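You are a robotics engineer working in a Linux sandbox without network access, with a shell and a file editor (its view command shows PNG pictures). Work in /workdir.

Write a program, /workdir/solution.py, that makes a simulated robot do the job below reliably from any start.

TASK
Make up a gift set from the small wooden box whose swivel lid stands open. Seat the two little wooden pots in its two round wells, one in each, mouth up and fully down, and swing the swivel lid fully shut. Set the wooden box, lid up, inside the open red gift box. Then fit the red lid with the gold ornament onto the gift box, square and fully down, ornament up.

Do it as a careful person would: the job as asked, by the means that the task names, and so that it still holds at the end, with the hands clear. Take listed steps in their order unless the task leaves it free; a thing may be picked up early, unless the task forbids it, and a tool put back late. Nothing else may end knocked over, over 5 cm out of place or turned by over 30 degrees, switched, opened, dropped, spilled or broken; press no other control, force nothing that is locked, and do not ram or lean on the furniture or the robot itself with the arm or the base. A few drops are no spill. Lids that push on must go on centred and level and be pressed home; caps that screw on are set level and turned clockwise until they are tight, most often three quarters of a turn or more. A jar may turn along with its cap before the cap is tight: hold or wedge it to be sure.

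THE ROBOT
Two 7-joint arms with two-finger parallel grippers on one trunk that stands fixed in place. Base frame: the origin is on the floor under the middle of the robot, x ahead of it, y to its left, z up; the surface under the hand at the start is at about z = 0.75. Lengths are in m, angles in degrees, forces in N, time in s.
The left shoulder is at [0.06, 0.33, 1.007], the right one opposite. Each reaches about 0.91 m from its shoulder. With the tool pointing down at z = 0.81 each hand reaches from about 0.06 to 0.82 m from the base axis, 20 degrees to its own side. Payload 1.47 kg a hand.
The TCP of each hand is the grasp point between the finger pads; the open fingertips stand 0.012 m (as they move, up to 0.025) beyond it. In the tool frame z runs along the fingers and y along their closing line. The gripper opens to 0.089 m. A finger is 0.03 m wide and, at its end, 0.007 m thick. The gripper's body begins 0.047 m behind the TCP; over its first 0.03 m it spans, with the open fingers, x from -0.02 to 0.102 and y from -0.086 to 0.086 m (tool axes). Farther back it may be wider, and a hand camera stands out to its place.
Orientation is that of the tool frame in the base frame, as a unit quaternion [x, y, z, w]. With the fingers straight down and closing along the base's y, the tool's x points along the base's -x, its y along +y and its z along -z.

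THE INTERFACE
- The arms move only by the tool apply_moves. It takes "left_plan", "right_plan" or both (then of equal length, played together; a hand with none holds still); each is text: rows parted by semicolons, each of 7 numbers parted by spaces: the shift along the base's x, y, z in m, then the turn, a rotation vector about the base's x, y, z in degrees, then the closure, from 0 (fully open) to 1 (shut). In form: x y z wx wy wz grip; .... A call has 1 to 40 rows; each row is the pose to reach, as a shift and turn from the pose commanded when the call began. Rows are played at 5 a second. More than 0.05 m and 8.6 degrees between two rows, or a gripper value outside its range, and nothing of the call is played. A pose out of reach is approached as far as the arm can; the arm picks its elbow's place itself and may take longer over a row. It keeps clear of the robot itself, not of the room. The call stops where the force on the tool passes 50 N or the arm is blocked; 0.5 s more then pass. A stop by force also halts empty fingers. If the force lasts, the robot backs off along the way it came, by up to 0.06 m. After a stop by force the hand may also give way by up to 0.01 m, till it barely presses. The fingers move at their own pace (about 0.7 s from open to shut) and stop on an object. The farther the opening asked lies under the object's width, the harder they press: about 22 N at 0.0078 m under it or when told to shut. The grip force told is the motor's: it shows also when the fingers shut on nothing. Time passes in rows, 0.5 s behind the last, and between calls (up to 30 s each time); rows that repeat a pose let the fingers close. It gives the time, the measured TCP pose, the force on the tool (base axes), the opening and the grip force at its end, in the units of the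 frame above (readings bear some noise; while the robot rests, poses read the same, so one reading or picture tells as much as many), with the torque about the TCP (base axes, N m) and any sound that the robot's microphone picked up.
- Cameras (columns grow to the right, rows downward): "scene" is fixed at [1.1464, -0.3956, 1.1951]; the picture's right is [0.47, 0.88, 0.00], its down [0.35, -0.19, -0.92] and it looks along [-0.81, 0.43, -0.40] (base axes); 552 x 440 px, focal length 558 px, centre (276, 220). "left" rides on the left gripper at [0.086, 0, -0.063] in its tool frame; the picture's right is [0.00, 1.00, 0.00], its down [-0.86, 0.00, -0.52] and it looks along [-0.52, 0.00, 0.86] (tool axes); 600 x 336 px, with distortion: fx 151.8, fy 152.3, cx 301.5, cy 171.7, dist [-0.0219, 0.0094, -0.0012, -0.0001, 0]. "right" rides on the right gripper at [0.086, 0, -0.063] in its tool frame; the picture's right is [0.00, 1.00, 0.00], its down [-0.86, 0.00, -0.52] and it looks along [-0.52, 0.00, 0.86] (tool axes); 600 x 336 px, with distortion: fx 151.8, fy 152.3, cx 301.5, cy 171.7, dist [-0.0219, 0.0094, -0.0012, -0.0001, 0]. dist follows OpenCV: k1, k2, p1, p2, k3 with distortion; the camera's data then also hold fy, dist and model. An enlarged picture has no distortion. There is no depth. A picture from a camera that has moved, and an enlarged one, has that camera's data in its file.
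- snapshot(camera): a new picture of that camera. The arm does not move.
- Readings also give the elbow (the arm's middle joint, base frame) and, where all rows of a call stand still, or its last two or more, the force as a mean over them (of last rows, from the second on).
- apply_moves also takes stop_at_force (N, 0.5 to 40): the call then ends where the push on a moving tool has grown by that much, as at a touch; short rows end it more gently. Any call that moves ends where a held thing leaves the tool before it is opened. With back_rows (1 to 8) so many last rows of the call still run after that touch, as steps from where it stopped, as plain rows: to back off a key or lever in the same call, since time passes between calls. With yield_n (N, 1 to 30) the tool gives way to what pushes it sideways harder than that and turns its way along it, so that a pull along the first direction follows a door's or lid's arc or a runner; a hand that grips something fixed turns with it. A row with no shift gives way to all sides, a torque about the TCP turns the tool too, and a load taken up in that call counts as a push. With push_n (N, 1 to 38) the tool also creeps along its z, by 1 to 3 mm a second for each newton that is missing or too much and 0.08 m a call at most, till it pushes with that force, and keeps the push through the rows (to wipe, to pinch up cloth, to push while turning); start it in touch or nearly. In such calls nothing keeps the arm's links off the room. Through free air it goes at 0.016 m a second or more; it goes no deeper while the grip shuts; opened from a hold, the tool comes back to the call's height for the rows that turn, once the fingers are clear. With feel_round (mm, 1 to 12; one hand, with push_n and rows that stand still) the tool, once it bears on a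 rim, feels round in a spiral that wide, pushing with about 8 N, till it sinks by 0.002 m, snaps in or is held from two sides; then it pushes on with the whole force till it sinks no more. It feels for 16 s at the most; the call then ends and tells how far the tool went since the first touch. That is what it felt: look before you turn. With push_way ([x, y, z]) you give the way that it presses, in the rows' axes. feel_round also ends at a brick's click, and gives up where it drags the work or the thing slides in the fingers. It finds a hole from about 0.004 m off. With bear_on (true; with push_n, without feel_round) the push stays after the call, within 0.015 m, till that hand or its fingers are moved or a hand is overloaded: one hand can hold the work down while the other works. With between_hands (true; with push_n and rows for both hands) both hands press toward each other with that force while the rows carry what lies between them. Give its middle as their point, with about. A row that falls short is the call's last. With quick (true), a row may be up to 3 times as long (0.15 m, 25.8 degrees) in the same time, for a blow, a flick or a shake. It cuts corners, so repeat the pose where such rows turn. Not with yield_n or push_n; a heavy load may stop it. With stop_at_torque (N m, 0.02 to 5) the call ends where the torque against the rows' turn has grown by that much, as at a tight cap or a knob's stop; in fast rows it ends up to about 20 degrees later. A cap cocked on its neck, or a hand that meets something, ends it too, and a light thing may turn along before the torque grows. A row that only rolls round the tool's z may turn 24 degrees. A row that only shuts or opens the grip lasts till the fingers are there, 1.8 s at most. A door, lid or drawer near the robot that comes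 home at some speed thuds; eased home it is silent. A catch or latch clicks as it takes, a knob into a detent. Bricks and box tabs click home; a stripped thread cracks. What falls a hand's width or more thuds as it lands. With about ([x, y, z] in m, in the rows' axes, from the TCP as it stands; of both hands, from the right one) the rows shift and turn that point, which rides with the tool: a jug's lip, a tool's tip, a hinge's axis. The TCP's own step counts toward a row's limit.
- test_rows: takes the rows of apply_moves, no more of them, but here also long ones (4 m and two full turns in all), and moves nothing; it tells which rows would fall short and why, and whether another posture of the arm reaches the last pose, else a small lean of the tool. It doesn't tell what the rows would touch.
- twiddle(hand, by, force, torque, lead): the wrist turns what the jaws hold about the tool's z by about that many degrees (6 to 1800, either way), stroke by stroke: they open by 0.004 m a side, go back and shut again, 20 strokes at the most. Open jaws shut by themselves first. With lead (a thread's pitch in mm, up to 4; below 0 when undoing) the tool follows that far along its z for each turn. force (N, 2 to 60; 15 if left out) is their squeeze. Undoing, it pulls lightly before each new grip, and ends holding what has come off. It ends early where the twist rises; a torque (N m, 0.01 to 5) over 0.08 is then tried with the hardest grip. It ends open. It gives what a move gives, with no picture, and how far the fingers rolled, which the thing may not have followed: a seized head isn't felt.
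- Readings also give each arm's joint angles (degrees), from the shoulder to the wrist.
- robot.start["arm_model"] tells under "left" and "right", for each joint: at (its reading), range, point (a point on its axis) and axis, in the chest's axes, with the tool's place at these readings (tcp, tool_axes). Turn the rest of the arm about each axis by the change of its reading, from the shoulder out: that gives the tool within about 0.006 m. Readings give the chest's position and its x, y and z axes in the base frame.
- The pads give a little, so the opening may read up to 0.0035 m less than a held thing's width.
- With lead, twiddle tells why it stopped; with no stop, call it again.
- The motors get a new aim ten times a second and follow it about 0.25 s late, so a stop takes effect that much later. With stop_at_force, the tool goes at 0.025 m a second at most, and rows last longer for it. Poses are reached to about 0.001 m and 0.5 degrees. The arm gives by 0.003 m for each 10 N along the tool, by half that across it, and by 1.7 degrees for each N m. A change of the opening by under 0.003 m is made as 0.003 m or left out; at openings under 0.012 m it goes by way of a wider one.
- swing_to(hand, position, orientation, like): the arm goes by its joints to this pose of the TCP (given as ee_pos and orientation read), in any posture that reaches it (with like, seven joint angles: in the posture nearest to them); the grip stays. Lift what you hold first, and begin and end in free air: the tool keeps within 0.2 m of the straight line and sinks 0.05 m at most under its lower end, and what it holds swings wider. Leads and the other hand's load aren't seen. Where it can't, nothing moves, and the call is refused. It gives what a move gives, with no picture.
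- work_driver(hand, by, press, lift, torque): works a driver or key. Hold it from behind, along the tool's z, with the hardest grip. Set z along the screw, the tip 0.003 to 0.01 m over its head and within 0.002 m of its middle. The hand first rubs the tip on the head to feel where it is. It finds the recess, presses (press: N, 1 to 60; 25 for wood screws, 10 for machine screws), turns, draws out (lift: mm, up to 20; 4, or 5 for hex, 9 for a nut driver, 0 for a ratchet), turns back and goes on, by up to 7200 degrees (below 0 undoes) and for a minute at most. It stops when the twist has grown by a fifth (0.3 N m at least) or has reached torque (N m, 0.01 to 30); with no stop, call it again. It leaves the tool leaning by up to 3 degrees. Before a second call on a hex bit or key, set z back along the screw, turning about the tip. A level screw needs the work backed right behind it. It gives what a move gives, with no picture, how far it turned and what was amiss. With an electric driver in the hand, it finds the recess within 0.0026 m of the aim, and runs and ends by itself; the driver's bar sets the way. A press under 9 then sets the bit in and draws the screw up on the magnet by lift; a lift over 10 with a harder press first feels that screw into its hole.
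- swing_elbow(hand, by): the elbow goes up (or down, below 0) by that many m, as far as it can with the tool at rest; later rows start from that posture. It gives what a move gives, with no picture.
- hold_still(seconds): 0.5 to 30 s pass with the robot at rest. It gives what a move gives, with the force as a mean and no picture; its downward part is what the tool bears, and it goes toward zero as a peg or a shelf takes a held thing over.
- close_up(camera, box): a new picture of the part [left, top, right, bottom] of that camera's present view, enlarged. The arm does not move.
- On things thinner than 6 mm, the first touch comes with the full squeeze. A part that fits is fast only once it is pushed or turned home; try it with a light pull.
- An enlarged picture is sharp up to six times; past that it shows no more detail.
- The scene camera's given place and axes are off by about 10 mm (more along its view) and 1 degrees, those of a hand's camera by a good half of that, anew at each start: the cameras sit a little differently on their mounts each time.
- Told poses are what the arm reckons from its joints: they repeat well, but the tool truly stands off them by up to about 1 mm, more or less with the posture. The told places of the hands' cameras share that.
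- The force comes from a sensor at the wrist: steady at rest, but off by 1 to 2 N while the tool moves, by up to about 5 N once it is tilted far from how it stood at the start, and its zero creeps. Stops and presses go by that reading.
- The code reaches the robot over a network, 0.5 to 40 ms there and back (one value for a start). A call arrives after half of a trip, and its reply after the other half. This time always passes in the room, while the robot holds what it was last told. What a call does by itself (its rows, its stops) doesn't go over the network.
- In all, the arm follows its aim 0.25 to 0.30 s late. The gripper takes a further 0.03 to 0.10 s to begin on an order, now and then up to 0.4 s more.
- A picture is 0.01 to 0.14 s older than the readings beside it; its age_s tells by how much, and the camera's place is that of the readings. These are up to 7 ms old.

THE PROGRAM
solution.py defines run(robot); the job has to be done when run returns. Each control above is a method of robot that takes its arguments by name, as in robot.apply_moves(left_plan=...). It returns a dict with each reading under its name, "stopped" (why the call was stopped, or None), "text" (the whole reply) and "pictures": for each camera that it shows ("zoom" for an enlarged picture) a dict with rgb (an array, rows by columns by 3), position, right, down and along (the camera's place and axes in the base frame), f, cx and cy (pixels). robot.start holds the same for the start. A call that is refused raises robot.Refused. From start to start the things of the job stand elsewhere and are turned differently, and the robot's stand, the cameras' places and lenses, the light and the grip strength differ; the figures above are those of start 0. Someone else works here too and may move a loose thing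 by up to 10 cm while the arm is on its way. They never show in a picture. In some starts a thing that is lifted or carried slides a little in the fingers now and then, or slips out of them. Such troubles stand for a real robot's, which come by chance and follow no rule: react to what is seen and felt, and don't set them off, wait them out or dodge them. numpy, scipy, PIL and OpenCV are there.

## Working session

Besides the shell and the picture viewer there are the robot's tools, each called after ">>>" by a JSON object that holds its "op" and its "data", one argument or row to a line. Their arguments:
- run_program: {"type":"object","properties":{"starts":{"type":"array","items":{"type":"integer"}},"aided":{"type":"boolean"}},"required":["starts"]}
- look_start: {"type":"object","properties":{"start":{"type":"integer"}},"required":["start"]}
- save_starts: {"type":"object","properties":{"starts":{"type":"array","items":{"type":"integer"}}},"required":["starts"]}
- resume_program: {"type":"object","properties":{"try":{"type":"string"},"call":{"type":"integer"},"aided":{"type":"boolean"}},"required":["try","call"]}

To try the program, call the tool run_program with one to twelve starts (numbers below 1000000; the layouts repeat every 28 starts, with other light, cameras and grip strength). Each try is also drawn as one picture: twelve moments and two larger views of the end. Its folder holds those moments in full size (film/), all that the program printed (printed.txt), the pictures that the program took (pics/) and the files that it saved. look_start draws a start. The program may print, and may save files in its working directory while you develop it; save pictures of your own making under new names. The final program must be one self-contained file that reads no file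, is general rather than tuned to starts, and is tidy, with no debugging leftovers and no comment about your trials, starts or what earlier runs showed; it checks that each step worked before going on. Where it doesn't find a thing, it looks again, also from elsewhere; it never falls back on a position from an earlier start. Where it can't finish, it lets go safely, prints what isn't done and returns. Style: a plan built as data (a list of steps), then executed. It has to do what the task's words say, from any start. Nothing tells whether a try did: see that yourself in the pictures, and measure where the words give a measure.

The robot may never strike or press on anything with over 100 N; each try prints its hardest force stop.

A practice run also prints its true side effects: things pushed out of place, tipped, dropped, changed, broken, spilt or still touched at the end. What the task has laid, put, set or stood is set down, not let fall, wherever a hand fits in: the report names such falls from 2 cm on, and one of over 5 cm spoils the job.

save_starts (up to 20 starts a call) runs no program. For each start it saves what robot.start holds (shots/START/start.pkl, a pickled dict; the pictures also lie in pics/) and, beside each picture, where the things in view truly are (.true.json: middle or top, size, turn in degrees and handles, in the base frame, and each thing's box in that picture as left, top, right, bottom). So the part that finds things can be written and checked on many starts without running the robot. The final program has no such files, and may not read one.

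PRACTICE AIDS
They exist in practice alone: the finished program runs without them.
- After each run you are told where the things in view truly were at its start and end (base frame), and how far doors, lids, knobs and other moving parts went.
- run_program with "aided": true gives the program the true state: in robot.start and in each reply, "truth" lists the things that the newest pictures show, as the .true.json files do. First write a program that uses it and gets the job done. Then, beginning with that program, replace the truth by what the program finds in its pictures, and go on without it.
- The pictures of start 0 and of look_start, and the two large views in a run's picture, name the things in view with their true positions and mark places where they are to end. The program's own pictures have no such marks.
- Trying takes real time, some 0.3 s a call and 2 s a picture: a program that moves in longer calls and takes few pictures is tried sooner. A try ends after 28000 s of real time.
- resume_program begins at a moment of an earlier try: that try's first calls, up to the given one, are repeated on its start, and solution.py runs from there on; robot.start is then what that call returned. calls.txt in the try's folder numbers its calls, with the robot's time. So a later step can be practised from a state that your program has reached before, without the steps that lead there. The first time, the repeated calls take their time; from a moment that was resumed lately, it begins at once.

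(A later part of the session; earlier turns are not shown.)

>>> {"op": "run_program", "data": {
  "starts": [2,3,4,5,6,8,9,11],
  "aided": true
}}

```text
start 2: the program ran to its end; ended at 421 s after 264 calls; force stops 0; side effects: filled wooden box was let fall 4 cm into its place; picture: runs/045_start2/film.png
truly, at the start (base frame, m): wooden pot middle [0.499, -0.38, 0.758], turned -105.0 degrees; pin end well top [0.618, -0.225, 0.752], turned 55.0 degrees; wooden pot middle [0.655, -0.33, 0.758], turned 6.0 degrees; free end well top [0.644, -0.188, 0.752], turned 55.0 degrees; swivel lid middle [0.574, -0.269, 0.78], turned to 120.0 degrees (shut 0.0, open 135.0); filled wooden box middle [0.631, -0.207, 0.763], turned 55.0 degrees; red gift box top [0.62, 0.03, 0.753], turned 90.0 degrees; red gift box lid middle [0.538, 0.288, 0.777], turned -174.0 degrees; red gift box middle [0.62, 0.03, 0.77], turned 90.0 degrees; wrapped parcel middle [0.806, -0.081, 0.834], turned 92.0 degrees; wrapped parcel middle [0.81, 0.035, 0.801], turned 91.0 degrees; wrapped parcel middle [0.806, -0.08, 0.801], turned 92.0 degrees; wrapped parcel middle [0.813, 0.142, 0.801], turned 89.0 degrees; wrapped parcel middle [0.81, 0.033, 0.767], turned 90.0 degrees; wrapped parcel middle [0.804, -0.079, 0.767], turned 93.0 degrees; wrapped parcel middle [0.811, 0.14, 0.767], turned 89.0 degrees
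truly, at the end (base frame, m): pin end well top [0.635, -0.097, 0.767], turned 81.0 degrees; free end well top [0.641, -0.058, 0.789], turned 81.0 degrees; swivel lid middle [0.638, -0.091, 0.802], turned to 0.3 degrees (shut 0.0, open 135.0); filled wooden box middle [0.638, -0.083, 0.787], turned 81.0 degrees; red gift box top [0.62, 0.03, 0.753], turned 90.0 degrees; red gift box lid middle [0.538, 0.288, 0.777], turned -174.0 degrees; red gift box middle [0.62, 0.03, 0.77], turned 90.0 degrees; wrapped parcel middle [0.806, -0.081, 0.834], turned 92.0 degrees; wrapped parcel middle [0.806, -0.08, 0.801], turned 92.0 degrees; wrapped parcel middle [0.81, 0.035, 0.801], turned 91.0 degrees; wrapped parcel middle [0.804, -0.079, 0.767], turned 93.0 degrees; wrapped parcel middle [0.81, 0.033, 0.767], turned 90.0 degrees; wrapped parcel middle [0.81, -0.184, 0.834], turned 92.0 degrees; wrapped parcel middle [0.866, -0.077, 0.834], turned 91.0 degrees; wrapped parcel middle [0.864, 0.03, 0.801], turned 91.0 degrees; wrapped parcel middle [0.809, -0.183, 0.801], turned 91.0 degrees
truly, parts that move: swivel lid turns from 0 (shut) to 135 (open) degrees: 120 at the start, -0 to 120.3 on the way, 0.3 at the end; swivel lid turns from 0 (shut) to 135 (open) degrees: 120 at the start, 120 to 120 on the way, 120 at the end; swivel lid turns from 0 (shut) to 135 (open) degrees: 0 at the start, 0 to 0 on the way, 0 at the end; swivel lid turns from 0 (shut) to 135 (open) degrees: 0.1 at the start, 0.1 to 0.1 on the way, 0.1 at the end; swivel lid turns from 0 (shut) to 135 (open) degrees: 0 at the start, 0 to 0 on the way, 0 at the end; swivel lid turns from 0 (shut) to 135 (open) degrees: 0.3 at the start, 0.3 to 0.3 on the way, 0.3 at the end
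set the wooden box in the gift box: the right hand cannot get at the wooden box on the rim
set the wooden box in the gift box: the wooden box is not where it was
set the wooden box in the gift box: the wooden box is not where it was
set the wooden box in the gift box: the wooden box is not where it was
cpu 86

start 3: the program ran to its end; ended at 250 s after 148 calls; force stops 0; side effects: filled wooden box was let fall 3 cm into its place; picture: runs/045_start3/film.png
truly, at the start (base frame, m): wooden pot middle [0.557, -0.217, 0.758], turned 87.0 degrees; pin end well top [0.658, -0.198, 0.752], turned -51.0 degrees; wooden pot middle [0.447, 0.125, 0.758], turned 27.0 degrees; free end well top [0.686, -0.234, 0.752], turned -51.0 degrees; swivel lid middle [0.628, -0.144, 0.78], turned to 120.0 degrees (shut 0.0, open 135.0); filled wooden box middle [0.672, -0.216, 0.763], turned -51.0 degrees; red gift box top [0.62, 0.08, 0.753], turned 90.0 degrees; red gift box lid middle [0.523, 0.308, 0.777], turned -85.0 degrees; red gift box middle [0.62, 0.08, 0.77], turned 90.0 degrees; wrapped parcel middle [0.816, -0.237, 0.868], turned 93.0 degrees; wrapped parcel middle [0.809, -0.134, 0.834], turned 92.0 degrees; wrapped parcel middle [0.815, -0.238, 0.834], turned 93.0 degrees
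truly, at the end (base frame, m): wooden pot middle [0.637, -0.014, 0.796], turned -49.0 degrees; pin end well top [0.638, -0.008, 0.789], turned -107.0 degrees; wooden pot middle [0.627, -0.053, 0.774], turned 68.0 degrees; free end well top [0.626, -0.046, 0.768], turned -107.0 degrees; swivel lid middle [0.632, -0.041, 0.802], turned to 0.0 degrees (shut 0.0, open 135.0); filled wooden box middle [0.632, -0.033, 0.788], turned -107.0 degrees; red gift box top [0.62, 0.08, 0.753], turned 90.0 degrees; red gift box lid middle [0.523, 0.308, 0.777], turned -85.0 degrees; red gift box middle [0.62, 0.08, 0.77], turned 90.0 degrees; wrapped parcel middle [0.806, -0.031, 0.834], turned 92.0 degrees; wrapped parcel middle [0.805, -0.03, 0.801], turned 92.0 degrees; wrapped parcel middle [0.81, 0.085, 0.801], turned 91.0 degrees; wrapped parcel middle [0.804, -0.029, 0.767], turned 93.0 degrees; wrapped parcel middle [0.81, 0.083, 0.767], turned 90.0 degrees; wrapped parcel middle [0.809, -0.134, 0.834], turned 92.0 degrees; wrapped parcel middle [0.866, -0.027, 0.834], turned 91.0 degrees
truly, parts that move: swivel lid turns from 0 (shut) to 135 (open) degrees: 120 at the start, -0 to 120.2 on the way, 0 at the end; swivel lid turns from 0 (shut) to 135 (open) degrees: 120 at the start, 120 to 120 on the way, 120 at the end; swivel lid turns from 0 (shut) to 135 (open) degrees: 0 at the start, 0 to 0 on the way, 0 at the end; swivel lid turns from 0 (shut) to 135 (open) degrees: 0 at the start, 0 to 0 on the way, 0 at the end; swivel lid turns from 0 (shut) to 135 (open) degrees: -0 at the start, -0 to -0 on the way, -0 at the end
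set the wooden box in the gift box: the wooden box is not where it was
set the wooden box in the gift box: the wooden box is not where it was
set the wooden box in the gift box: the wooden box is not where it was
cpu 64

start 4: the program ran to its end; ended at 490 s after 297 calls; force stops 0; side effects: filled wooden box was let fall 4 cm into its place; picture: runs/045_start4/film.png
truly, at the start (base frame, m): wooden pot middle [0.591, -0.366, 0.758], turned 20.0 degrees; pin end well top [0.631, -0.176, 0.752], turned -96.0 degrees; wooden pot middle [0.454, -0.099, 0.758], turned 176.0 degrees; free end well top [0.627, -0.221, 0.752], turned -96.0 degrees; swivel lid middle [0.648, -0.116, 0.78], turned to 120.0 degrees (shut 0.0, open 135.0); filled wooden box middle [0.629, -0.199, 0.763], turned -96.0 degrees; red gift box top [0.57, 0.03, 0.753], turned 90.0 degrees; red gift box lid middle [0.537, 0.375, 0.777], turned -112.0 degrees; red gift box middle [0.57, 0.03, 0.77], turned 90.0 degrees; wrapped parcel middle [0.763, 0.142, 0.801], turned 89.0 degrees; wrapped parcel middle [0.766, -0.287, 0.868], turned 93.0 degrees; wrapped parcel middle [0.76, 0.035, 0.801], turned 91.0 degrees; wrapped parcel middle [0.765, -0.288, 0.834], turned 93.0 degrees; wrapped parcel middle [0.761, 0.14, 0.767], turned 89.0 degrees; wrapped parcel middle [0.763, -0.288, 0.801], turned 92.0 degrees; wrapped parcel middle [0.76, 0.033, 0.767], turned 90.0 degrees
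truly, at the end (base frame, m): wooden pot middle [0.581, -0.076, 0.791], turned 9.0 degrees; pin end well top [0.582, -0.07, 0.785], turned -99.0 degrees; wooden pot middle [0.575, -0.116, 0.771], turned 136.0 degrees; free end well top [0.576, -0.11, 0.764], turned -99.0 degrees; swivel lid middle [0.577, -0.103, 0.799], turned to -0.0 degrees (shut 0.0, open 135.0); filled wooden box middle [0.578, -0.095, 0.784], turned -99.0 degrees; red gift box top [0.57, 0.03, 0.753], turned 90.0 degrees; red gift box lid middle [0.537, 0.375, 0.777], turned -112.0 degrees; red gift box middle [0.57, 0.03, 0.77], turned 90.0 degrees; wrapped parcel middle [0.756, -0.081, 0.834], turned 92.0 degrees; wrapped parcel middle [0.756, -0.08, 0.801], turned 92.0 degrees; wrapped parcel middle [0.76, 0.035, 0.801], turned 91.0 degrees; wrapped parcel middle [0.754, -0.079, 0.767], turned 93.0 degrees; wrapped parcel middle [0.76, 0.033, 0.767], turned 90.0 degrees; wrapped parcel middle [0.76, -0.184, 0.834], turned 92.0 degrees; wrapped parcel middle [0.816, -0.077, 0.834], turned 91.0 degrees
truly, parts that move: swivel lid turns from 0 (shut) to 135 (open) degrees: 120 at the start, -0 to 120 on the way, -0 at the end; swivel lid turns from 0 (shut) to 135 (open) degrees: 120 at the start, 120 to 120 on the way, 120 at the end; swivel lid turns from 0 (shut) to 135 (open) degrees: 0 at the start, 0 to 0 on the way, 0 at the end; swivel lid turns from 0 (shut) to 135 (open) degrees: 119.2 at the start, 119.2 to 119.2 on the way, 119.2 at the end; swivel lid turns from 0 (shut) to 135 (open) degrees: 0.2 at the start, 0.2 to 0.2 on the way, 0.2 at the end; swivel lid turns from 0 (shut) to 135 (open) degrees: 1.1 at the start, 1.1 to 1.1 on the way, 1.1 at the end; swivel lid turns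 from 0 (shut) to 135 (open) degrees: 0 at the start, 0 to 0 on the way, 0 at the end; swivel lid turns from 0 (shut) to 135 (open) degrees: -0 at the start, -0 to -0 on the way, -0 at the end
seat a pot in the well by the pin: the wooden box slipped out of the fingers
set the wooden box in the gift box: the wooden box slipped out of the fingers
set the wooden box in the gift box: the wooden box is not where it was
set the wooden box in the gift box: the wooden box is not where it was
set the wooden box in the gift box: the wooden box is not where it was
cpu 100

start 5: the program ran to its end; ended at 758 s after 486 calls; force stops 0; side effects: filled wooden box was let fall 4 cm into its place; picture: runs/045_start5/film.png
truly, at the start (base frame, m): wooden pot middle [0.53, -0.279, 0.758], turned 114.0 degrees; pin end well top [0.677, -0.206, 0.752], turned -74.0 degrees; wooden pot middle [0.619, -0.366, 0.758], turned -7.0 degrees; free end well top [0.689, -0.25, 0.752], turned -74.0 degrees; swivel lid middle [0.669, -0.145, 0.78], turned to 120.0 degrees (shut 0.0, open 135.0); filled wooden box middle [0.683, -0.228, 0.763], turned -74.0 degrees; red gift box top [0.62, 0.03, 0.753], turned 90.0 degrees; red gift box lid middle [0.666, 0.224, 0.777], turned -178.0 degrees; wrapped parcel middle [0.816, -0.288, 0.868], turned 93.0 degrees; red gift box middle [0.62, 0.03, 0.77], turned 90.0 degrees; wrapped parcel middle [0.815, -0.288, 0.834], turned 93.0 degrees; wrapped parcel middle [0.813, -0.288, 0.801], turned 92.0 degrees
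truly, at the end (base frame, m): pin end well top [0.652, -0.078, 0.782], turned -96.0 degrees; free end well top [0.648, -0.119, 0.763], turned -96.0 degrees; swivel lid middle [0.649, -0.11, 0.798], turned to 0.1 degrees (shut 0.0, open 135.0); filled wooden box middle [0.65, -0.103, 0.782], turned -96.0 degrees; red gift box top [0.62, 0.03, 0.753], turned 90.0 degrees; red gift box lid middle [0.666, 0.224, 0.777], turned -178.0 degrees; red gift box middle [0.62, 0.03, 0.77], turned 90.0 degrees; wrapped parcel middle [0.806, -0.081, 0.834], turned 92.0 degrees; wrapped parcel middle [0.805, -0.08, 0.801], turned 92.0 degrees; wrapped parcel middle [0.81, 0.034, 0.801], turned 90.0 degrees; wrapped parcel middle [0.804, -0.079, 0.767], turned 93.0 degrees; wrapped parcel middle [0.81, 0.033, 0.767], turned 90.0 degrees; wrapped parcel middle [0.809, -0.184, 0.834], turned 92.0 degrees; wrapped parcel middle [0.866, -0.077, 0.834], turned 91.0 degrees; wrapped parcel middle [0.864, 0.03, 0.801], turned 90.0 degrees; wrapped parcel middle [0.809, -0.183, 0.801], turned 91.0 degrees
truly, parts that move: swivel lid turns from 0 (shut) to 135 (open) degrees: 120 at the start, -0 to 120.2 on the way, 0.1 at the end; swivel lid turns from 0 (shut) to 135 (open) degrees: 120 at the start, 120 to 120 on the way, 120 at the end; swivel lid turns from 0 (shut) to 135 (open) degrees: 0 at the start, 0 to 0 on the way, 0 at the end; swivel lid turns from 0 (shut) to 135 (open) degrees: 120.1 at the start, 120.1 to 120.1 on the way, 120.1 at the end; swivel lid turns from 0 (shut) to 135 (open) degrees: 0.5 at the start, 0.5 to 0.5 on the way, 0.5 at the end; swivel lid turns from 0 (shut) to 135 (open) degrees: 1.3 at the start, 1.3 to 1.3 on the way, 1.3 at the end; swivel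 lid turns from 0 (shut) to 135 (open) degrees: 0.3 at the start, 0.3 to 0.3 on the way, 0.3 at the end; swivel lid turns from 0 (shut) to 135 (open) degrees: 1.1 at the start, 1.1 to 1.1 on the way, 1.1 at the end
set the wooden box in the gift box: the right hand cannot get at the wooden box on the rim
set the wooden box in the gift box: the right hand cannot get at the wooden box on the rim
set the wooden box in the gift box: the right hand cannot get at the wooden box on the rim
set the wooden box in the gift box: the wooden box is not where it was
swing the swivel lid shut: the wooden box is not where it was
set the wooden box in the gift box: the wooden box is not where it was
set the wooden box in the gift box: the wooden box is not where it was
cpu 130

start 6: the program ran to its end; ended at 865 s after 534 calls; force stops 0; side effects: red box was pushed out of place; filled wooden box was let fall 3 cm into its place; picture: runs/045_start6/film.png
truly, at the start (base frame, m): wooden pot middle [0.538, -0.164, 0.758], turned 0.0 degrees; pin end well top [0.673, -0.187, 0.752], turned 133.0 degrees; wooden pot middle [0.611, -0.322, 0.758], turned 13.0 degrees; free end well top [0.642, -0.153, 0.752], turned 133.0 degrees; swivel lid middle [0.707, -0.238, 0.78], turned to 120.0 degrees (shut 0.0, open 135.0); filled wooden box middle [0.657, -0.17, 0.763], turned 133.0 degrees; red gift box top [0.67, 0.08, 0.753], turned 90.0 degrees; red gift box lid middle [0.56, 0.307, 0.777], turned 161.0 degrees; red gift box middle [0.67, 0.08, 0.77], turned 90.0 degrees; wrapped parcel middle [0.866, -0.237, 0.868], turned 93.0 degrees; wrapped parcel middle [0.865, -0.238, 0.834], turned 93.0 degrees; wrapped parcel middle [0.86, 0.085, 0.801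], turned 91.0 degrees; wrapped parcel middle [0.856, -0.031, 0.834], turned 92.0 degrees
truly, at the end (base frame, m): pin end well top [0.602, -0.039, 0.77], turned 134.0 degrees; free end well top [0.573, -0.009, 0.789], turned 134.0 degrees; swivel lid middle [0.586, -0.039, 0.802], turned to 2.7 degrees (shut 0.0, open 135.0); filled wooden box middle [0.587, -0.029, 0.789], turned 134.0 degrees; red gift box top [0.599, 0.081, 0.753], turned 91.0 degrees; red gift box lid middle [0.56, 0.307, 0.777], turned 161.0 degrees; red gift box middle [0.599, 0.081, 0.77], turned 91.0 degrees; wrapped parcel middle [0.856, -0.031, 0.834], turned 92.0 degrees; wrapped parcel middle [0.855, -0.03, 0.801], turned 92.0 degrees; wrapped parcel middle [0.86, 0.085, 0.801], turned 91.0 degrees; wrapped parcel middle [0.854, -0.029, 0.767], turned 93.0 degrees; wrapped parcel middle [0.86, 0.083, 0.767], turned 90.0 degrees; wrapped parcel middle [0.859, -0.134, 0.834], turned 92.0 degrees; wrapped parcel middle [0.916, -0.027, 0.834], turned 91.0 degrees; wrapped parcel middle [0.859, -0.133, 0.801], turned 91.0 degrees; wrapped parcel middle [0.863, 0.192, 0.801], turned 89.0 degrees
truly, parts that move: swivel lid turns from 0 (shut) to 135 (open) degrees: 120 at the start, -0 to 120 on the way, 2.7 at the end; swivel lid turns from 0 (shut) to 135 (open) degrees: 120 at the start, 120 to 120 on the way, 120 at the end; swivel lid turns from 0 (shut) to 135 (open) degrees: -0 at the start, -0 to -0 on the way, -0 at the end; swivel lid turns from 0 (shut) to 135 (open) degrees: 0 at the start, 0 to 0 on the way, 0 at the end; swivel lid turns from 0 (shut) to 135 (open) degrees: 0.7 at the start, 0.7 to 0.7 on the way, 0.7 at the end; swivel lid turns from 0 (shut) to 135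 (open) degrees: 26.7 at the start, 26.7 to 26.7 on the way, 26.7 at the end; swivel lid turns from 0 (shut) to 135 (open) degrees: 0.2 at the start, 0.2 to 0.2 on the way, 0.2 at the end; swivel lid turns from 0 (shut) to 135 (open) degrees: -0 at the start, -0 to -0 on the way, -0 at the end
seat a pot in the well by the pin: the pot slipped out of the fingers
seat a pot in the well by the pin: the right hand fell short of its aim
seat a pot in the other well: the right hand fell short of its aim
set the wooden box in the gift box: the right hand cannot get at the wooden box on the rim
set the wooden box in the gift box: the wooden box is not where it was
set the wooden box in the gift box: the wooden box is not where it was
set the wooden box in the gift box: the wooden box is not where it was
set the wooden box in the gift box: the wooden box is not where it was
cpu 157

start 8: the program ran to its end; ended at 451 s after 248 calls; force stops 0; side effects: none; picture: runs/045_start8/film.png
truly, at the start (base frame, m): wooden pot middle [0.486, -0.28, 0.758], turned -52.0 degrees; pin end well top [0.6, -0.356, 0.752], turned 48.0 degrees; wooden pot middle [0.577, -0.087, 0.758], turned 0.0 degrees; free end well top [0.63, -0.322, 0.752], turned 48.0 degrees; swivel lid middle [0.552, -0.395, 0.78], turned to 120.0 degrees (shut 0.0, open 135.0); filled wooden box middle [0.615, -0.339, 0.763], turned 48.0 degrees; red gift box top [0.62, 0.03, 0.753], turned 90.0 degrees; red gift box lid middle [0.607, 0.4, 0.777], turned 5.0 degrees; red gift box middle [0.62, 0.03, 0.77], turned 90.0 degrees; wrapped parcel middle [0.816, -0.288, 0.868], turned 93.0 degrees; wrapped parcel middle [0.815, -0.288, 0.834], turned 93.0 degrees
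truly, at the end (base frame, m): wooden pot middle [0.621, -0.098, 0.774], turned -23.0 degrees; pin end well top [0.622, -0.091, 0.768], turned 78.0 degrees; wooden pot middle [0.63, -0.06, 0.798], turned -2.0 degrees; free end well top [0.63, -0.053, 0.792], turned 78.0 degrees; swivel lid middle [0.625, -0.087, 0.803], turned to 1.2 degrees (shut 0.0, open 135.0); filled wooden box middle [0.626, -0.078, 0.789], turned 78.0 degrees; red gift box top [0.62, 0.03, 0.753], turned 90.0 degrees; red gift box lid middle [0.607, 0.4, 0.777], turned 5.0 degrees; red gift box middle [0.62, 0.03, 0.77], turned 90.0 degrees; wrapped parcel middle [0.806, -0.081, 0.834], turned 92.0 degrees; wrapped parcel middle [0.805, -0.08, 0.801], turned 92.0 degrees; wrapped parcel middle [0.81, 0.034, 0.801], turned 90.0 degrees; wrapped parcel middle [0.804, -0.079, 0.767], turned 93.0 degrees; wrapped parcel middle [0.81, 0.033, 0.767], turned 90.0 degrees; wrapped parcel middle [0.809, -0.184, 0.834], turned 92.0 degrees; wrapped parcel middle [0.866, -0.077, 0.834], turned 91.0 degrees
truly, parts that move: swivel lid turns from 0 (shut) to 135 (open) degrees: 120 at the start, -0 to 120 on the way, 1.2 at the end; swivel lid turns from 0 (shut) to 135 (open) degrees: 120 at the start, 120 to 120 on the way, 120 at the end; swivel lid turns from 0 (shut) to 135 (open) degrees: 0 at the start, 0 to 0 on the way, 0 at the end; swivel lid turns from 0 (shut) to 135 (open) degrees: 0.4 at the start, 0.4 to 0.4 on the way, 0.4 at the end; swivel lid turns from 0 (shut) to 135 (open) degrees: -0 at the start, -0 to -0 on the way, -0 at the end; swivel lid turns from 0 (shut) to 135 (open) degrees: 1.2 at the start, 1.2 to 1.2 on the way, 1.2 at the end; swivel lid turns from 0 (shut) to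 135 (open) degrees: -0 at the start, -0 to -0 on the way, -0 at the end
set the wooden box in the gift box: the gift box, the wooden box or a pot is nowhere to be seen
set the wooden box in the gift box: the wooden box is not where it was
set the wooden box in the gift box: the wooden box is not where it was
cpu 128

start 9: the program ran to its end; ended at 304 s after 173 calls; force stops 0; side effects: none; picture: runs/045_start9/film.png
truly, at the start (base frame, m): wooden pot middle [0.565, -0.041, 0.758], turned -22.0 degrees; pin end well top [0.692, -0.3, 0.752], turned -109.0 degrees; wooden pot middle [0.49, -0.275, 0.758], turned -10.0 degrees; free end well top [0.678, -0.343, 0.752], turned -109.0 degrees; swivel lid middle [0.721, -0.245, 0.78], turned to 120.0 degrees (shut 0.0, open 135.0); filled wooden box middle [0.685, -0.322, 0.763], turned -109.0 degrees; red gift box top [0.67, 0.08, 0.753], turned 90.0 degrees; red gift box lid middle [0.574, 0.348, 0.777], turned 175.0 degrees; cut sheet of wrapping foil middle [0.58, -0.7, 0.75], its own corners [[0.674, -0.775, 0.751], [0.666, -0.615, 0.751], [0.486, -0.625, 0.75], [0.495, -0.784, 0.75]], 100% lying open; red gift box middle [0.67, 0.08, 0.77], turned 90.0 degrees
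truly, at the end (base frame, m): wooden pot middle [0.666, -0.008, 0.799], turned 3.0 degrees; pin end well top [0.667, -0.001, 0.794], turned -97.0 degrees; wooden pot middle [0.663, -0.045, 0.774], turned -40.0 degrees; free end well top [0.662, -0.038, 0.768], turned -97.0 degrees; swivel lid middle [0.665, -0.035, 0.804], turned to 0.2 degrees (shut 0.0, open 135.0); filled wooden box middle [0.665, -0.025, 0.79], turned -97.0 degrees; red gift box top [0.67, 0.08, 0.753], turned 90.0 degrees; red gift box lid middle [0.574, 0.348, 0.777], turned 175.0 degrees; red gift box middle [0.67, 0.08, 0.77], turned 90.0 degrees; wrapped parcel middle [0.856, -0.031, 0.834], turned 92.0 degrees; wrapped parcel middle [0.855, -0.03, 0.801], turned 92.0 degrees; wrapped parcel middle [0.86, 0.085, 0.801], turned 91.0 degrees; wrapped parcel middle [0.859, -0.134, 0.834], turned 92.0 degrees; wrapped parcel middle [0.854, -0.029, 0.767], turned 93.0 degrees; wrapped parcel middle [0.86, 0.083, 0.767], turned 90.0 degrees; wrapped parcel middle [0.859, -0.133, 0.801], turned 91.0 degrees
truly, parts that move: swivel lid turns from 0 (shut) to 135 (open) degrees: 120 at the start, -0 to 120.2 on the way, 0.2 at the end; swivel lid turns from 0 (shut) to 135 (open) degrees: 120 at the start, 120 to 120 on the way, 120 at the end; swivel lid turns from 0 (shut) to 135 (open) degrees: -0 at the start, -0 to -0 on the way, -0 at the end; swivel lid turns from 0 (shut) to 135 (open) degrees: 0 at the start, 0 to 0 on the way, 0 at the end; swivel lid turns from 0 (shut) to 135 (open) degrees: 0.2 at the start, 0.2 to 0.2 on the way, 0.2 at the end
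seat a pot in the other well: the fingers did not close on the pot
set the wooden box in the gift box: the wooden box is not where it was
set the wooden box in the gift box: the wooden box is not where it was
set the wooden box in the gift box: the wooden box is not where it was
cpu 74

start 11: the program ran to its end; ended at 531 s after 308 calls; force stops 0; side effects: filled wooden box was let fall 4 cm into its place; picture: runs/045_start11/film.png
truly, at the start (base frame, m): wooden pot middle [0.558, -0.329, 0.758], turned 37.0 degrees; pin end well top [0.651, -0.15, 0.752], turned 90.0 degrees; wooden pot middle [0.502, -0.295, 0.758], turned 100.0 degrees; free end well top [0.651, -0.104, 0.752], turned 90.0 degrees; swivel lid middle [0.641, -0.211, 0.78], turned to 120.0 degrees (shut 0.0, open 135.0); filled wooden box middle [0.651, -0.127, 0.763], turned 90.0 degrees; red gift box top [0.62, 0.03, 0.753], turned 90.0 degrees; red gift box lid middle [0.601, 0.258, 0.777], turned 77.0 degrees; red gift box middle [0.62, 0.03, 0.77], turned 90.0 degrees; wrapped parcel middle [0.813, 0.142, 0.801], turned 89.0 degrees; wrapped parcel middle [0.81, 0.035, 0.801], turned 91.0 degrees
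truly, at the end (base frame, m): pin end well top [0.639, -0.117, 0.763], turned 87.0 degrees; free end well top [0.641, -0.076, 0.782], turned 87.0 degrees; swivel lid middle [0.639, -0.108, 0.798], turned to 0.1 degrees (shut 0.0, open 135.0); filled wooden box middle [0.64, -0.101, 0.783], turned 87.0 degrees; red gift box top [0.62, 0.03, 0.753], turned 90.0 degrees; red gift box lid middle [0.601, 0.258, 0.777], turned 77.0 degrees; red gift box middle [0.62, 0.03, 0.77], turned 90.0 degrees; wrapped parcel middle [0.806, -0.081, 0.834], turned 92.0 degrees; wrapped parcel middle [0.806, -0.08, 0.801], turned 92.0 degrees; wrapped parcel middle [0.81, 0.035, 0.801], turned 91.0 degrees; wrapped parcel middle [0.804, -0.079, 0.767], turned 93.0 degrees; wrapped parcel middle [0.81, 0.033, 0.767], turned 90.0 degrees; wrapped parcel middle [0.81, -0.184, 0.834], turned 92.0 degrees; wrapped parcel middle [0.866, -0.077, 0.834], turned 91.0 degrees; wrapped parcel middle [0.809, -0.183, 0.801], turned 91.0 degrees; wrapped parcel middle [0.864, 0.03, 0.801], turned 91.0 degrees
truly, parts that move: swivel lid turns from 0 (shut) to 135 (open) degrees: 120 at the start, -0 to 120.2 on the way, 0.1 at the end; swivel lid turns from 0 (shut) to 135 (open) degrees: 120 at the start, 120 to 120 on the way, 120 at the end; swivel lid turns from 0 (shut) to 135 (open) degrees: 0 at the start, 0 to 0 on the way, 0 at the end; swivel lid turns from 0 (shut) to 135 (open) degrees: 0.1 at the start, 0.1 to 0.1 on the way, 0.1 at the end; swivel lid turns from 0 (shut) to 135 (open) degrees: 0.1 at the start, 0.1 to 0.1 on the way, 0.1 at the end
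seat a pot in the well by the pin: the fingers did not close on the pot
seat a pot in the other well: the pot slipped out of the fingers
set the wooden box in the gift box: the right hand cannot get at the wooden box on the rim
set the wooden box in the gift box: the wooden box is not where it was
set the wooden box in the gift box: the wooden box is not where it was
set the wooden box in the gift box: the wooden box is not where it was
set the wooden box in the gift box: the wooden box is not where it was
cpu 128
```

```bash
cd /workdir; for d in runs/045_*; do echo == $d; cat $d/drops.txt; done
```

```text
== runs/045_start11
151 drop off -45 along 33 twist 1 -> box [0.652, -0.002, 0.785] yaw 91.0 tilt 22 axis [0.0, 0.38, 0.93] lid 0.1
211       ok box [0.618, 0.031, 0.767] yaw 89.0 tilt 0 axis [0.0, 0.0, 1.0] lid 0.2
222 drop off 49 along 30 twist -6 -> box [0.64, -0.101, 0.783] yaw 87.0 tilt 25 axis [-0.02, -0.42, 0.91] lid 0.1
305       FAILED box [0.64, -0.101, 0.783] yaw 87.0 tilt 25 axis [-0.02, -0.42, 0.91] lid 0.1
== runs/045_start2
79 drop off -3 along 33 twist -4 -> box [0.654, -0.029, 0.792] yaw 88.0 tilt 33 axis [0.0, 0.55, 0.84] lid 0.1
140       ok box [0.619, 0.035, 0.767] yaw 90.0 tilt 0 axis [0.0, 0.0, 1.0] lid 0.0
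151 drop off -46 along -46 twist 12 -> box [0.576, -0.007, 0.803] yaw 102.0 tilt 0 axis [0.0, 0.0, 1.0] lid 0.0
183       ok box [0.62, 0.031, 0.767] yaw 90.0 tilt 0 axis [0.0, 0.0, 1.0] lid 0.0
193 drop off 24 along 22 twist -10 -> box [0.638, -0.083, 0.787] yaw 81.0 tilt 30 axis [0.0, -0.5, 0.87] lid 0.3
261       FAILED box [0.638, -0.083, 0.787] yaw 81.0 tilt 30 axis [0.0, -0.5, 0.87] lid 0.3
== runs/045_start3
80 drop off 25 along 12 twist -12 -> box [0.632, -0.033, 0.788] yaw -107.0 tilt 29 axis [0.0, -0.49, 0.87] lid 0.0
145       FAILED box [0.632, -0.033, 0.788] yaw -107.0 tilt 29 axis [0.0, -0.49, 0.87] lid 0.0
== runs/045_start4
127 drop off 44 along 18 twist 4 -> box [0.592, -0.1, 0.783] yaw -81.0 tilt 25 axis [0.06, -0.42, 0.9] lid 0.2
180       ok box [0.57, 0.031, 0.767] yaw -90.0 tilt 0 axis [0.0, 0.0, 1.0] lid 0.1
190 drop off 1 along -42 twist -14 -> box [0.528, -0.051, 0.803] yaw -104.0 tilt 0 axis [0.0, 0.0, 1.0] lid 0.0
222       ok box [0.57, 0.03, 0.767] yaw -90.0 tilt 0 axis [0.0, 0.0, 1.0] lid 0.1
232 drop off 36 along 12 twist -8 -> box [0.578, -0.095, 0.784] yaw -99.0 tilt 27 axis [-0.07, -0.45, 0.89] lid -0.0
294       FAILED box [0.578, -0.095, 0.784] yaw -99.0 tilt 27 axis [-0.07, -0.45, 0.89] lid -0.0
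== runs/045_start5
96 drop off -4 along -19 twist -1 -> box [0.601, -0.032, 0.794] yaw -90.0 tilt 36 axis [0.0, 0.58, 0.81] lid 0.5
128       ok box [0.62, 0.031, 0.767] yaw -90.0 tilt 0 axis [0.0, 0.0, 1.0] lid 0.1
138 drop off -15 along 42 twist 8 -> box [0.658, -0.023, 0.79] yaw -88.0 tilt 29 axis [0.0, 0.49, 0.87] lid 1.3
198       ok box [0.62, 0.03, 0.767] yaw -90.0 tilt 0 axis [0.0, 0.0, 1.0] lid 0.0
209 drop off -24 along 27 twist -9 -> box [0.651, -0.019, 0.789] yaw -99.0 tilt 27 axis [0.0, 0.45, 0.89] lid 0.3
254       ok box [0.62, 0.03, 0.767] yaw -90.0 tilt 0 axis [0.0, 0.0, 1.0] lid 0.0
265 drop off -31 along -6 twist 2 -> box [0.612, -0.015, 0.788] yaw -87.0 tilt 26 axis [0.0, 0.43, 0.9] lid 1.1
297       ok box [0.62, 0.031, 0.767] yaw -90.0 tilt 0 axis [0.0, 0.0, 1.0] lid 0.0
307 drop off -46 along 24 twist -13 -> box [0.647, 0.0, 0.785] yaw -101.0 tilt 23 axis [0.08, 0.38, 0.92] lid 0.3
352       ok box [0.62, 0.03, 0.767] yaw -89.0 tilt 0 axis [0.0, 0.0, 1.0] lid 0.0
363 drop off -24 along -20 twist -39 -> box [0.602, -0.02, 0.79] yaw -133.0 tilt 27 axis [0.0, 0.45, 0.89] lid 0.1
395       ok box [0.621, 0.03, 0.767] yaw -90.0 tilt 0 axis [0.0, 0.0, 1.0] lid 0.1
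405 drop off 47 along 31 twist -8 -> box [0.65, -0.103, 0.782] yaw -96.0 tilt 24 axis [-0.04, -0.41, 0.91] lid 0.1
483       FAILED box [0.65, -0.103, 0.782] yaw -96.0 tilt 24 axis [-0.04, -0.41, 0.91] lid 0.1
== runs/045_start6
202 drop off -12 along 19 twist -11 -> box [0.692, 0.024, 0.791] yaw 84.0 tilt 30 axis [0.0, 0.51, 0.86] lid 0.7
262       ok box [0.67, 0.083, 0.767] yaw 90.0 tilt 0 axis [0.0, 0.0, 1.0] lid 0.2
276 setup the swivel lid stands ajar
316       ok box [0.599, 0.082, 0.767] yaw 91.0 tilt 0 axis [0.0, 0.0, 1.0] lid 0.0
326 drop off -24 along -32 twist -6 -> box [0.572, 0.032, 0.789] yaw 85.0 tilt 27 axis [-0.01, 0.45, 0.89] lid 0.2
358       ok box [0.599, 0.081, 0.767] yaw 91.0 tilt 0 axis [0.0, 0.0, 1.0] lid 0.1
368 drop off -29 along -20 twist -7 -> box [0.583, 0.036, 0.788] yaw 83.0 tilt 25 axis [-0.01, 0.42, 0.91] lid -0.0
401       ok box [0.6, 0.082, 0.767] yaw 91.0 tilt 0 axis [0.0, 0.0, 1.0] lid 0.0
411 drop off 48 along 36 twist 8 -> box [0.639, -0.051, 0.783] yaw 100.0 tilt 25 axis [0.07, -0.42, 0.91] lid 1.8
462       ok box [0.6, 0.08, 0.767] yaw 90.0 tilt 0 axis [0.0, 0.0, 1.0] lid 0.1
472 drop off 25 along -14 twist 39 -> box [0.587, -0.029, 0.789] yaw 134.0 tilt 31 axis [0.01, -0.51, 0.86] lid 2.7
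531       FAILED box [0.587, -0.029, 0.789] yaw 134.0 tilt 31 axis [0.01, -0.51, 0.86] lid 2.7
== runs/045_start8
79 drop off 39 along -1 twist -2 -> box [0.616, -0.094, 0.784] yaw 88.0 tilt 27 axis [-0.02, -0.45, 0.89] lid 0.4
111       ok box [0.62, 0.03, 0.767] yaw 90.0 tilt 0 axis [0.0, 0.0, 1.0] lid 0.2
121 drop off -36 along 23 twist -13 -> box [0.644, -0.008, 0.787] yaw 76.0 tilt 23 axis [0.0, 0.39, 0.92] lid -0.0
153       ok box [0.621, 0.031, 0.767] yaw 90.0 tilt 0 axis [0.0, 0.0, 1.0] lid 0.2
163 drop off 15 along 5 twist -11 -> box [0.626, -0.078, 0.789] yaw 78.0 tilt 32 axis [0.0, -0.53, 0.85] lid 1.2
245       FAILED box [0.626, -0.078, 0.789] yaw 78.0 tilt 32 axis [0.0, -0.53, 0.85] lid 1.2
== runs/045_start9
111 drop off 16 along -0 twist -12 -> box [0.665, -0.025, 0.79] yaw -97.0 tilt 34 axis [0.0, -0.56, 0.83] lid 0.2
170       FAILED box [0.665, -0.025, 0.79] yaw -97.0 tilt 34 axis [0.0, -0.56, 0.83] lid 0.2
```

```bash
cd /workdir; cat dev/tr.sh; grep -n "T red gift box (" runs/045_start6/trace.txt | cut -c1-120; grep -n "short\|out of reach\|could not" runs/045_start6/trace.txt | cut -c1-260
```

```text
#!/bin/bash
# tr.sh RUN FROM TO : compact trace
awk -v a=$2 -v b=$3 '/^[0-9]/{n=$1} n>=a&&n<=b' /workdir/runs/$1/trace.txt | grep -v 'overviews>' | sed -E 's/ j3\/7 [-0-9.]+ [-0-9.]+//; s/None//g; s/>(set_opening|move|close_up)//; s/ rel $//; s/ +/ /g; s/the force on the tool changed.*/FORCE/; s/\[\] //' | cut -c1-170
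9:      T red gift box (0.67, 0.08, 0.77) 90.0 0 None rel 
382:      T red gift box (0.599, 0.081, 0.77) 91.0 0 None rel 
86:71 132.2 seat_pot>turn_pot_over>take_along>move [0.5253, -0.131, 0.7961] yaw -142.4 w 0.0324 j3/7 52.6 -175.3 right hand out of reach, approached as far as the arm can: row 4 (row 4: joint 6, 7 at its
89:74 135.8 survey_wooden_things>overviews>swing>rise>move [0.5232, -0.1317, 0.8233] yaw -142.4 w 0.0425 j3/7 52.4 -174.7 right hand out of reach, approached as far as the arm can: row 2 (row 2: joint 6, 7 at its
90:75 136.7 survey_wooden_things>overviews>swing>rise>move [0.5215, -0.1324, 0.8423] yaw -142.4 w 0.0425 j3/7 51.4 -174.1 right hand out of reach, approached as far as the arm can: row 2 (row 2: joint 6, 7 at its
91:76 137.5 survey_wooden_things>overviews>swing>rise>move [0.5199, -0.132, 0.852] yaw -142.3 w 0.0425 j3/7 46.3 -175.3 right hand out of reach, approached as far as the arm can: row 1 (row 1: joint 6, 7 at its
92:77 138.4 survey_wooden_things>overviews>swing>rise>move [0.518, -0.1331, 0.8688] yaw -142.3 w 0.0425 j3/7 47.0 -174.7 right hand out of reach, approached as far as the arm can: row 2 (row 2: joint 6, 7 at its
166:134 237.6 seat_pot>turn_pot_over>take_along>move [0.4989, -0.1443, 0.7949] yaw -142.7 w 0.0328 j3/7 41.8 -175.2 right hand out of reach, approached as far as the arm can: row 4 (row 4: joint 6, 7 at its
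169:137 241.2 survey_wooden_things>overviews>swing>rise>move [0.4975, -0.1458, 0.8215] yaw -142.8 w 0.0428 j3/7 42.8 -174.4 right hand out of reach, approached as far as the arm can: row 2 (row 2: joint 6, 7 at its
170:138 242.2 survey_wooden_things>overviews>swing>rise>move [0.4952, -0.1459, 0.8407] yaw -142.7 w 0.0428 j3/7 39.4 -175.1 right hand out of reach, approached as far as the arm can: row 2 (row 2: joint 6, 7 at its
171:139 242.9 survey_wooden_things>overviews>swing>rise>move [0.4939, -0.1463, 0.8498] yaw -142.8 w 0.0428 j3/7 39.8 -174.6 right hand out of reach, approached as far as the arm can: row 1 (row 1: joint 6, 7 at its
172:140 243.7 survey_wooden_things>overviews>swing>rise>move [0.493, -0.147, 0.858] yaw -142.8 w 0.0428 j3/7 40.1 -174.6 right hand out of reach, approached as far as the arm can: row 1 (row 1: joint 6, 7 at its
```

```bash
cd /workdir; bash dev/tr.sh 045_start6 256 300
```

```text
256 434.8 pack_case>stand_load>feel [0.6701, 0.0722, 0.7919] yaw 90.0 w 0.0479 stopped in row 8 (left hand): FORCE
257 435.8 pack_case>stand_load>feel>check_load [0.3309, -0.5196, 1.0203] yaw -95.3 w 0.0889
258 437.2 pack_case>stand_load>release [0.6698, 0.0726, 0.7918] yaw 90.0 w 0.0493
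259 438.4 pack_case>stand_load>release [0.6698, 0.0726, 0.7918] yaw 90.0 w 0.058
260 439.5 pack_case>stand_load>rise [0.669, 0.0728, 0.845] yaw 90.0 w 0.058
261 441.1 pack_case>rise [0.6694, 0.0731, 0.9199] yaw 90.2 w 0.0889
262 close_up pack_case
 T wooden pot (0.669, 0.062, 0.765) -20.0 0 
 T wooden pot (0.67, 0.108, 0.765) 49.0 0 
 T swivel lid (0.67, 0.083, 0.784) 0.2
 T filled wooden box (0.67, 0.083, 0.767) 90.0 0 
 fit Gift [0.6696 0.0823 0.79 ] [90. 0. 0.] 1.00 124.0 d [0.3 0.2 0. ] 
 fit Gift [0.6696 0.0823 0.79 ] [90. 0. 0.] 1.00 124.0 d [0.3 0.2 0. ] 
 fit Gift [0.6655 0.0863 0.79 ] [180. 0. 0.] 0.50 62.0 d [-3.9 4.2 0. ] 
 fit Gift [0.6655 0.0863 0.79 ] [180. 0. 0.] 0.50 62.0 d [-3.9 4.2 0. ] 
 fit BoxedCase [0.6692 0.0849 0.754 ] [90.8 -0.6] 1.00 120.0 d [-0.2 2.8 0. ] 
 fit BoxedCase [0.6702 0.0854 0.754 ] [89.5 0.7] 1.00 120.0 d [-3.4 -1.3 0. ] 
 fit BoxedCase [0.6777 0.0878 0.754 ] [80.2 10. ] 0.82 130.0 d [-0.8 -0.2 0. ] 
 fit BoxedCase [0.6849 0.089 0.754 ] [71.7 18.5] 0.71 128.0 d [1.2 0.1 0. ] 
 fit BoxedCase [0.6943 0.0889 0.754 ] [60.7 29.5] 0.62 129.0 d [ 0.4 -0. 0. ] 
 fit BoxedCase [0.6692 0.0849 0.754 ] [269.6 0.6] 1.00 120.0 d [3.5 1.3 0. ] 
 fit BoxedCase [0.6629 0.0828 0.754 ] [261.9 8.3] 0.77 124.0 d [2.2 0.5 0. ] 
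 fit BoxedCase [0.6591 0.0819 0.754 ] [257.3 13. ] 0.69 121.0 d [3.4 0.5 0. ] 
 fit BoxedCase [0.6087 0.104 0.754 ] [189. 81.3] 0.53 135.0 d [-2.1 3. 0. ] 
263 444.2 take_arm>park>swing [0.3303, 0.5194, 1.02] yaw 94.9 w 0.0889
264 447.2 _state>swing [0.6275, 0.0051, 0.9605] yaw 5.7 w 0.0889
265 snapshot _state
266 451.9 pick_case>reach_for>draw_out>drag>lean_in>swing [0.6152, 0.0464, 0.9202] yaw -145.6 w 0.0889
267 453.2 pick_case>reach_for>draw_out>drag>lean_in>travel [0.6155, 0.0465, 0.8448] yaw -170.2 w 0.0
268 454.9 pick_case>reach_for>draw_out>drag>lean_in [0.6149, 0.0475, 0.8449] yaw -170.2 w 0.0
269 456.3 pick_case>reach_for>draw_out>drag>lean_in [0.6727, 0.086, 0.8455] yaw -170.2 w 0.0
270 459.3 pick_case>reach_for>draw_out>drag>feel [0.6725, 0.0857, 0.8155] yaw -170.2 w 0.0 stopped in row 13 (right hand): FORCE
271 464.7 pick_case>reach_for>draw_out>drag [0.5324, 0.0854, 0.8154] yaw -170.2 w 0.0
272 466.4 pick_case>reach_for>draw_out>drag>straighten_up>swing>rise [0.5318, 0.086, 0.9201] yaw -170.2 w 0.0
273 468.1 pick_case>reach_for>draw_out>drag>straighten_up>swing [0.5331, 0.0857, 0.9202] yaw -138.7 w 0.0
274 470.0 pick_case>reach_for>approach>travel [0.5282, 0.0848, 0.8451] yaw -89.0 w 0.0623
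275 close_up pick_case>reach_for>approach>look>look_at_case
 T wooden pot (0.591, 0.066, 0.765) -27.0 0 
 T wooden pot (0.593, 0.112, 0.765) 42.0 0 
 T swivel lid (0.576, 0.075, 0.784) 26.7
 T filled wooden box (0.595, 0.088, 0.767) 88.0 0 
 T red gift box (0.599, 0.081, 0.77) 91.0 0 
 fit BoxedCase [0.5326 0.0862 0.754 ] [92.5 -2.1] 0.19 23.0 d [3.5 1.2 0. ] 
276 snapshot pick_case>reach_for>approach>look>look_at_case>snapshot
285 484.6 survey_wooden_things>swing [0.5938, 0.0768, 0.9198] yaw 12.2 w 0.0889
286 close_up survey_wooden_things
287 489.5 survey_wooden_things>inspect_case>study_case>approach>travel [0.594, 0.0873, 0.8442] yaw -91.8 w 0.0619
288 close_up survey_wooden_things>inspect_case>study_case>approach>look_at_case
 fit BoxedCase [0.5949 0.0878 0.754 ] [88.2 26.7] 0.98 203.0 d [ 0.8 -0.1 0. ] 
289 491.0 shut_case>approach>travel [0.5804, 0.0653, 0.8455] yaw -64.9 w 0.0619
290 close_up shut_case>approach>look_at_case
 fit BoxedCase [0.5952 0.0876 0.754 ] [88. 26.6] 1.00 203.0 d [ 0.2 -0.2 0. ] 
291 493.6 shut_case>descend>feel [0.581, 0.0657, 0.8061] yaw -65.3 w 0.0619
292 494.7 shut_case>pinch [0.5811, 0.0656, 0.8061] yaw -65.3 w 0.0479
293 497.1 shut_case [0.5995, 0.0802, 0.8063] yaw -99.0 w 0.0479 heard: thud
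294 498.8 shut_case [0.5994, 0.0801, 0.8063] yaw -99.0 w 0.0619
295 499.8 shut_case>rise [0.5989, 0.0791, 0.8421] yaw -99.0 w 0.0619
296 500.9 shut_case [0.5988, 0.0791, 0.8419] yaw -99.0 w 0.0889
297 close_up shut_case>look_at_case
 T wooden pot (0.595, 0.07, 0.765) -34.0 0 
 T wooden pot (0.602, 0.115, 0.765) 35.0 0 
 T swivel lid (0.601, 0.09, 0.784) 0.1
 T filled wooden box (0.601, 0.09, 0.767) 81.0 0 
 fit BoxedCase [0.5972 0.0895 0.754 ] [85.5 -4.4] 0.73 90.0 d [2. 2. 0.] 
 fit BoxedCase [0.6018 0.0908 0.754 ] [79.6 1.3] 0.90 108.0 d [-3.1 -0.6 0. ] 
 fit BoxedCase [0.6075 0.0918 0.754 ] [72.8 8. ] 0.74 112.0 d [-2.5 -0.3 0. ] 
 fit BoxedCase [0.6108 0.092 0.754 ] [69. 11.9] 0.67 114.0 d [-4.4 -0. 0. ] 
 fit BoxedCase [0.6541 0.0692 0.754 ] [ 9. 71.9] 0.47 114.0 d [ 0.3 -0.8 0. ] 
 fit BoxedCase [0.6001 0.0904 0.754 ] [260.1 0.8] 0.90 108.0 d [3.5 0.7 0. ] 
 fit BoxedCase [0.5908 0.0891 0.754 ] [249. 11.8] 0.72 117.0 d [-0.7 -0. 0. ] 
 fit BoxedCase [0.5866 0.0892 0.754 ] [244.1 16.7] 0.69 121.0 d [0.2 0. 0. ] 
 fit BoxedCase [0.5464 0.1136 0.754 ] [186.8 74.1] 0.50 122.0 d [0. 0.2 0. ] 
298 502.4 pack_case>pick_case>reach_for>approach>travel [0.5975, 0.0903, 0.8447] yaw -94.5 w 0.0619
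299 close_up pack_case>pick_case>reach_for>approach>look>look_at_case
 fit BoxedCase [0.6007 0.0904 0.754 ] [81.3 -0.3] 0.94 113.0 d [3.6 0.9 0. ] 
 fit BoxedCase [0.6021 0.0907 0.754 ] [79.6 1.4] 0.94 113.0 d [-3. -0.6 0. ] 
 fit BoxedCase [0.6088 0.0918 0.754 ] [71.7 9.3] 0.79 121.0 d [-1.4 -0.1 0. ] 
 fit BoxedCase [0.6125 0.092 0.754 ] [67.4 13.7] 0.70 123.0 d [-2.8 0.1 0. ] 
 fit BoxedCase [0.6617 0.0476 0.754 ] [-17.8 98.8] 0.53 116.0 d [ 0.1 -0.7 0. ] 
 fit BoxedCase [0.6006 0.0904 0.754 ] [260.7 0.4] 0.94 113.0 d [3.9 0.8 0. ] 
 fit BoxedCase [0.5942 0.0892 0.754 ] [253. 8.] 0.76 117.0 d [2.6 0.2 0. ] 
 fit BoxedCase [0.5846 0.0891 0.754 ] [241.8 19.3] 0.69 115.0 d [-1.9 0.1 0. ] 
 fit BoxedCase [0.5456 0.1151 0.754 ] [184.6 76.5] 0.55 133.0 d [ 0.2 -0.4 0. ] 
300 503.4 pack_case>pick_case>descend [0.6012, 0.0904, 0.8449] yaw -98.8 w 0.0619
```

```bash
cd /workdir; awk '/^[0-9]/{n=$1} n>=60&&n<=73' runs/045_start6/trace.txt | grep -v "fit\b" | cut -c1-250; awk '/^[0-9]/{n=$1} n>=74&&n<=150' runs/045_start6/trace.txt | grep "T wooden pot" | cut -c1-80
```

```text
60 close_up seat_pot>turn_pot_over>look_at_pot>close_up
61 112.8 seat_pot>turn_pot_over>take_along>lean_in>swing>rise>move [0.5159, -0.1378, 0.9199] yaw -0.0 w 0.0889 j3/7 36.6 -152.2
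62 116.5 seat_pot>turn_pot_over>take_along>lean_in>swing [0.5063, -0.147, 0.9205] yaw -157.6 w 0.0889 j3/7 -0.3 0.0
63 117.9 seat_pot>turn_pot_over>take_along>lean_in>travel [0.5059, -0.1469, 0.844] yaw -142.3 w 0.0472 j3/7 1.1 -15.4
64 120.6 seat_pot>turn_pot_over>take_along>lean_in>move [0.5064, -0.1468, 0.8444] yaw -142.5 w 0.0472 j3/7 11.1 -162.5
65 121.3 seat_pot>turn_pot_over>take_along>lean_in>move [0.5063, -0.1468, 0.8441] yaw -142.5 w 0.0472 j3/7 11.1 -162.3
66 125.3 seat_pot>turn_pot_over>take_along>descend>feel [0.5064, -0.1466, 0.778] yaw -142.1 w 0.0472 j3/7 8.6 -172.3
67 126.4 seat_pot>turn_pot_over>take_along>pinch>set_opening [0.5055, -0.1469, 0.777] yaw -142.1 w 0.0324 j3/7 8.5 -172.4
68 127.6 seat_pot>turn_pot_over>take_along>move [0.5053, -0.1472, 0.7988] yaw -142.1 w 0.0324 j3/7 9.1 -169.4
69 129.3 seat_pot>turn_pot_over>take_along>move [0.5155, -0.1396, 0.803] yaw -142.4 w 0.0324 j3/7 62.7 -128.7
70 130.9 seat_pot>turn_pot_over>take_along>move [0.5238, -0.1336, 0.8] yaw -142.4 w 0.0324 j3/7 63.8 -158.7
71 132.2 seat_pot>turn_pot_over>take_along>move [0.5253, -0.131, 0.7961] yaw -142.4 w 0.0324 j3/7 52.6 -175.3 right hand out of reach, approached as far as the arm can: row 4 (row 4: joint 6, 7 at its
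72 133.7 seat_pot>turn_pot_over>take_along>release>set_opening [0.5253, -0.1309, 0.7962] yaw -142.4 w 0.0346 j3/7 52.7 -175.2
73 134.8 seat_pot>turn_pot_over>take_along>release>set_opening [0.5253, -0.1309, 0.7962] yaw -142.4 w 0.0425 j3/7 52.7 -175.2
      T wooden pot (0.487, -0.154, 0.759) 124.0 180 None rel 
      T wooden pot (0.672, -0.186, 0.806) 24.0 3 None rel [ 1.4 -0.1 19.2]
      T wooden pot (0.672, -0.187, 0.79) 24.0 3 None rel [ 1.2 -0.4 19.1]
      T wooden pot (0.672, -0.184, 0.761) 26.0 0 None rel 
      T wooden pot (0.507, -0.145, 0.758) 104.0 0 None rel 
```

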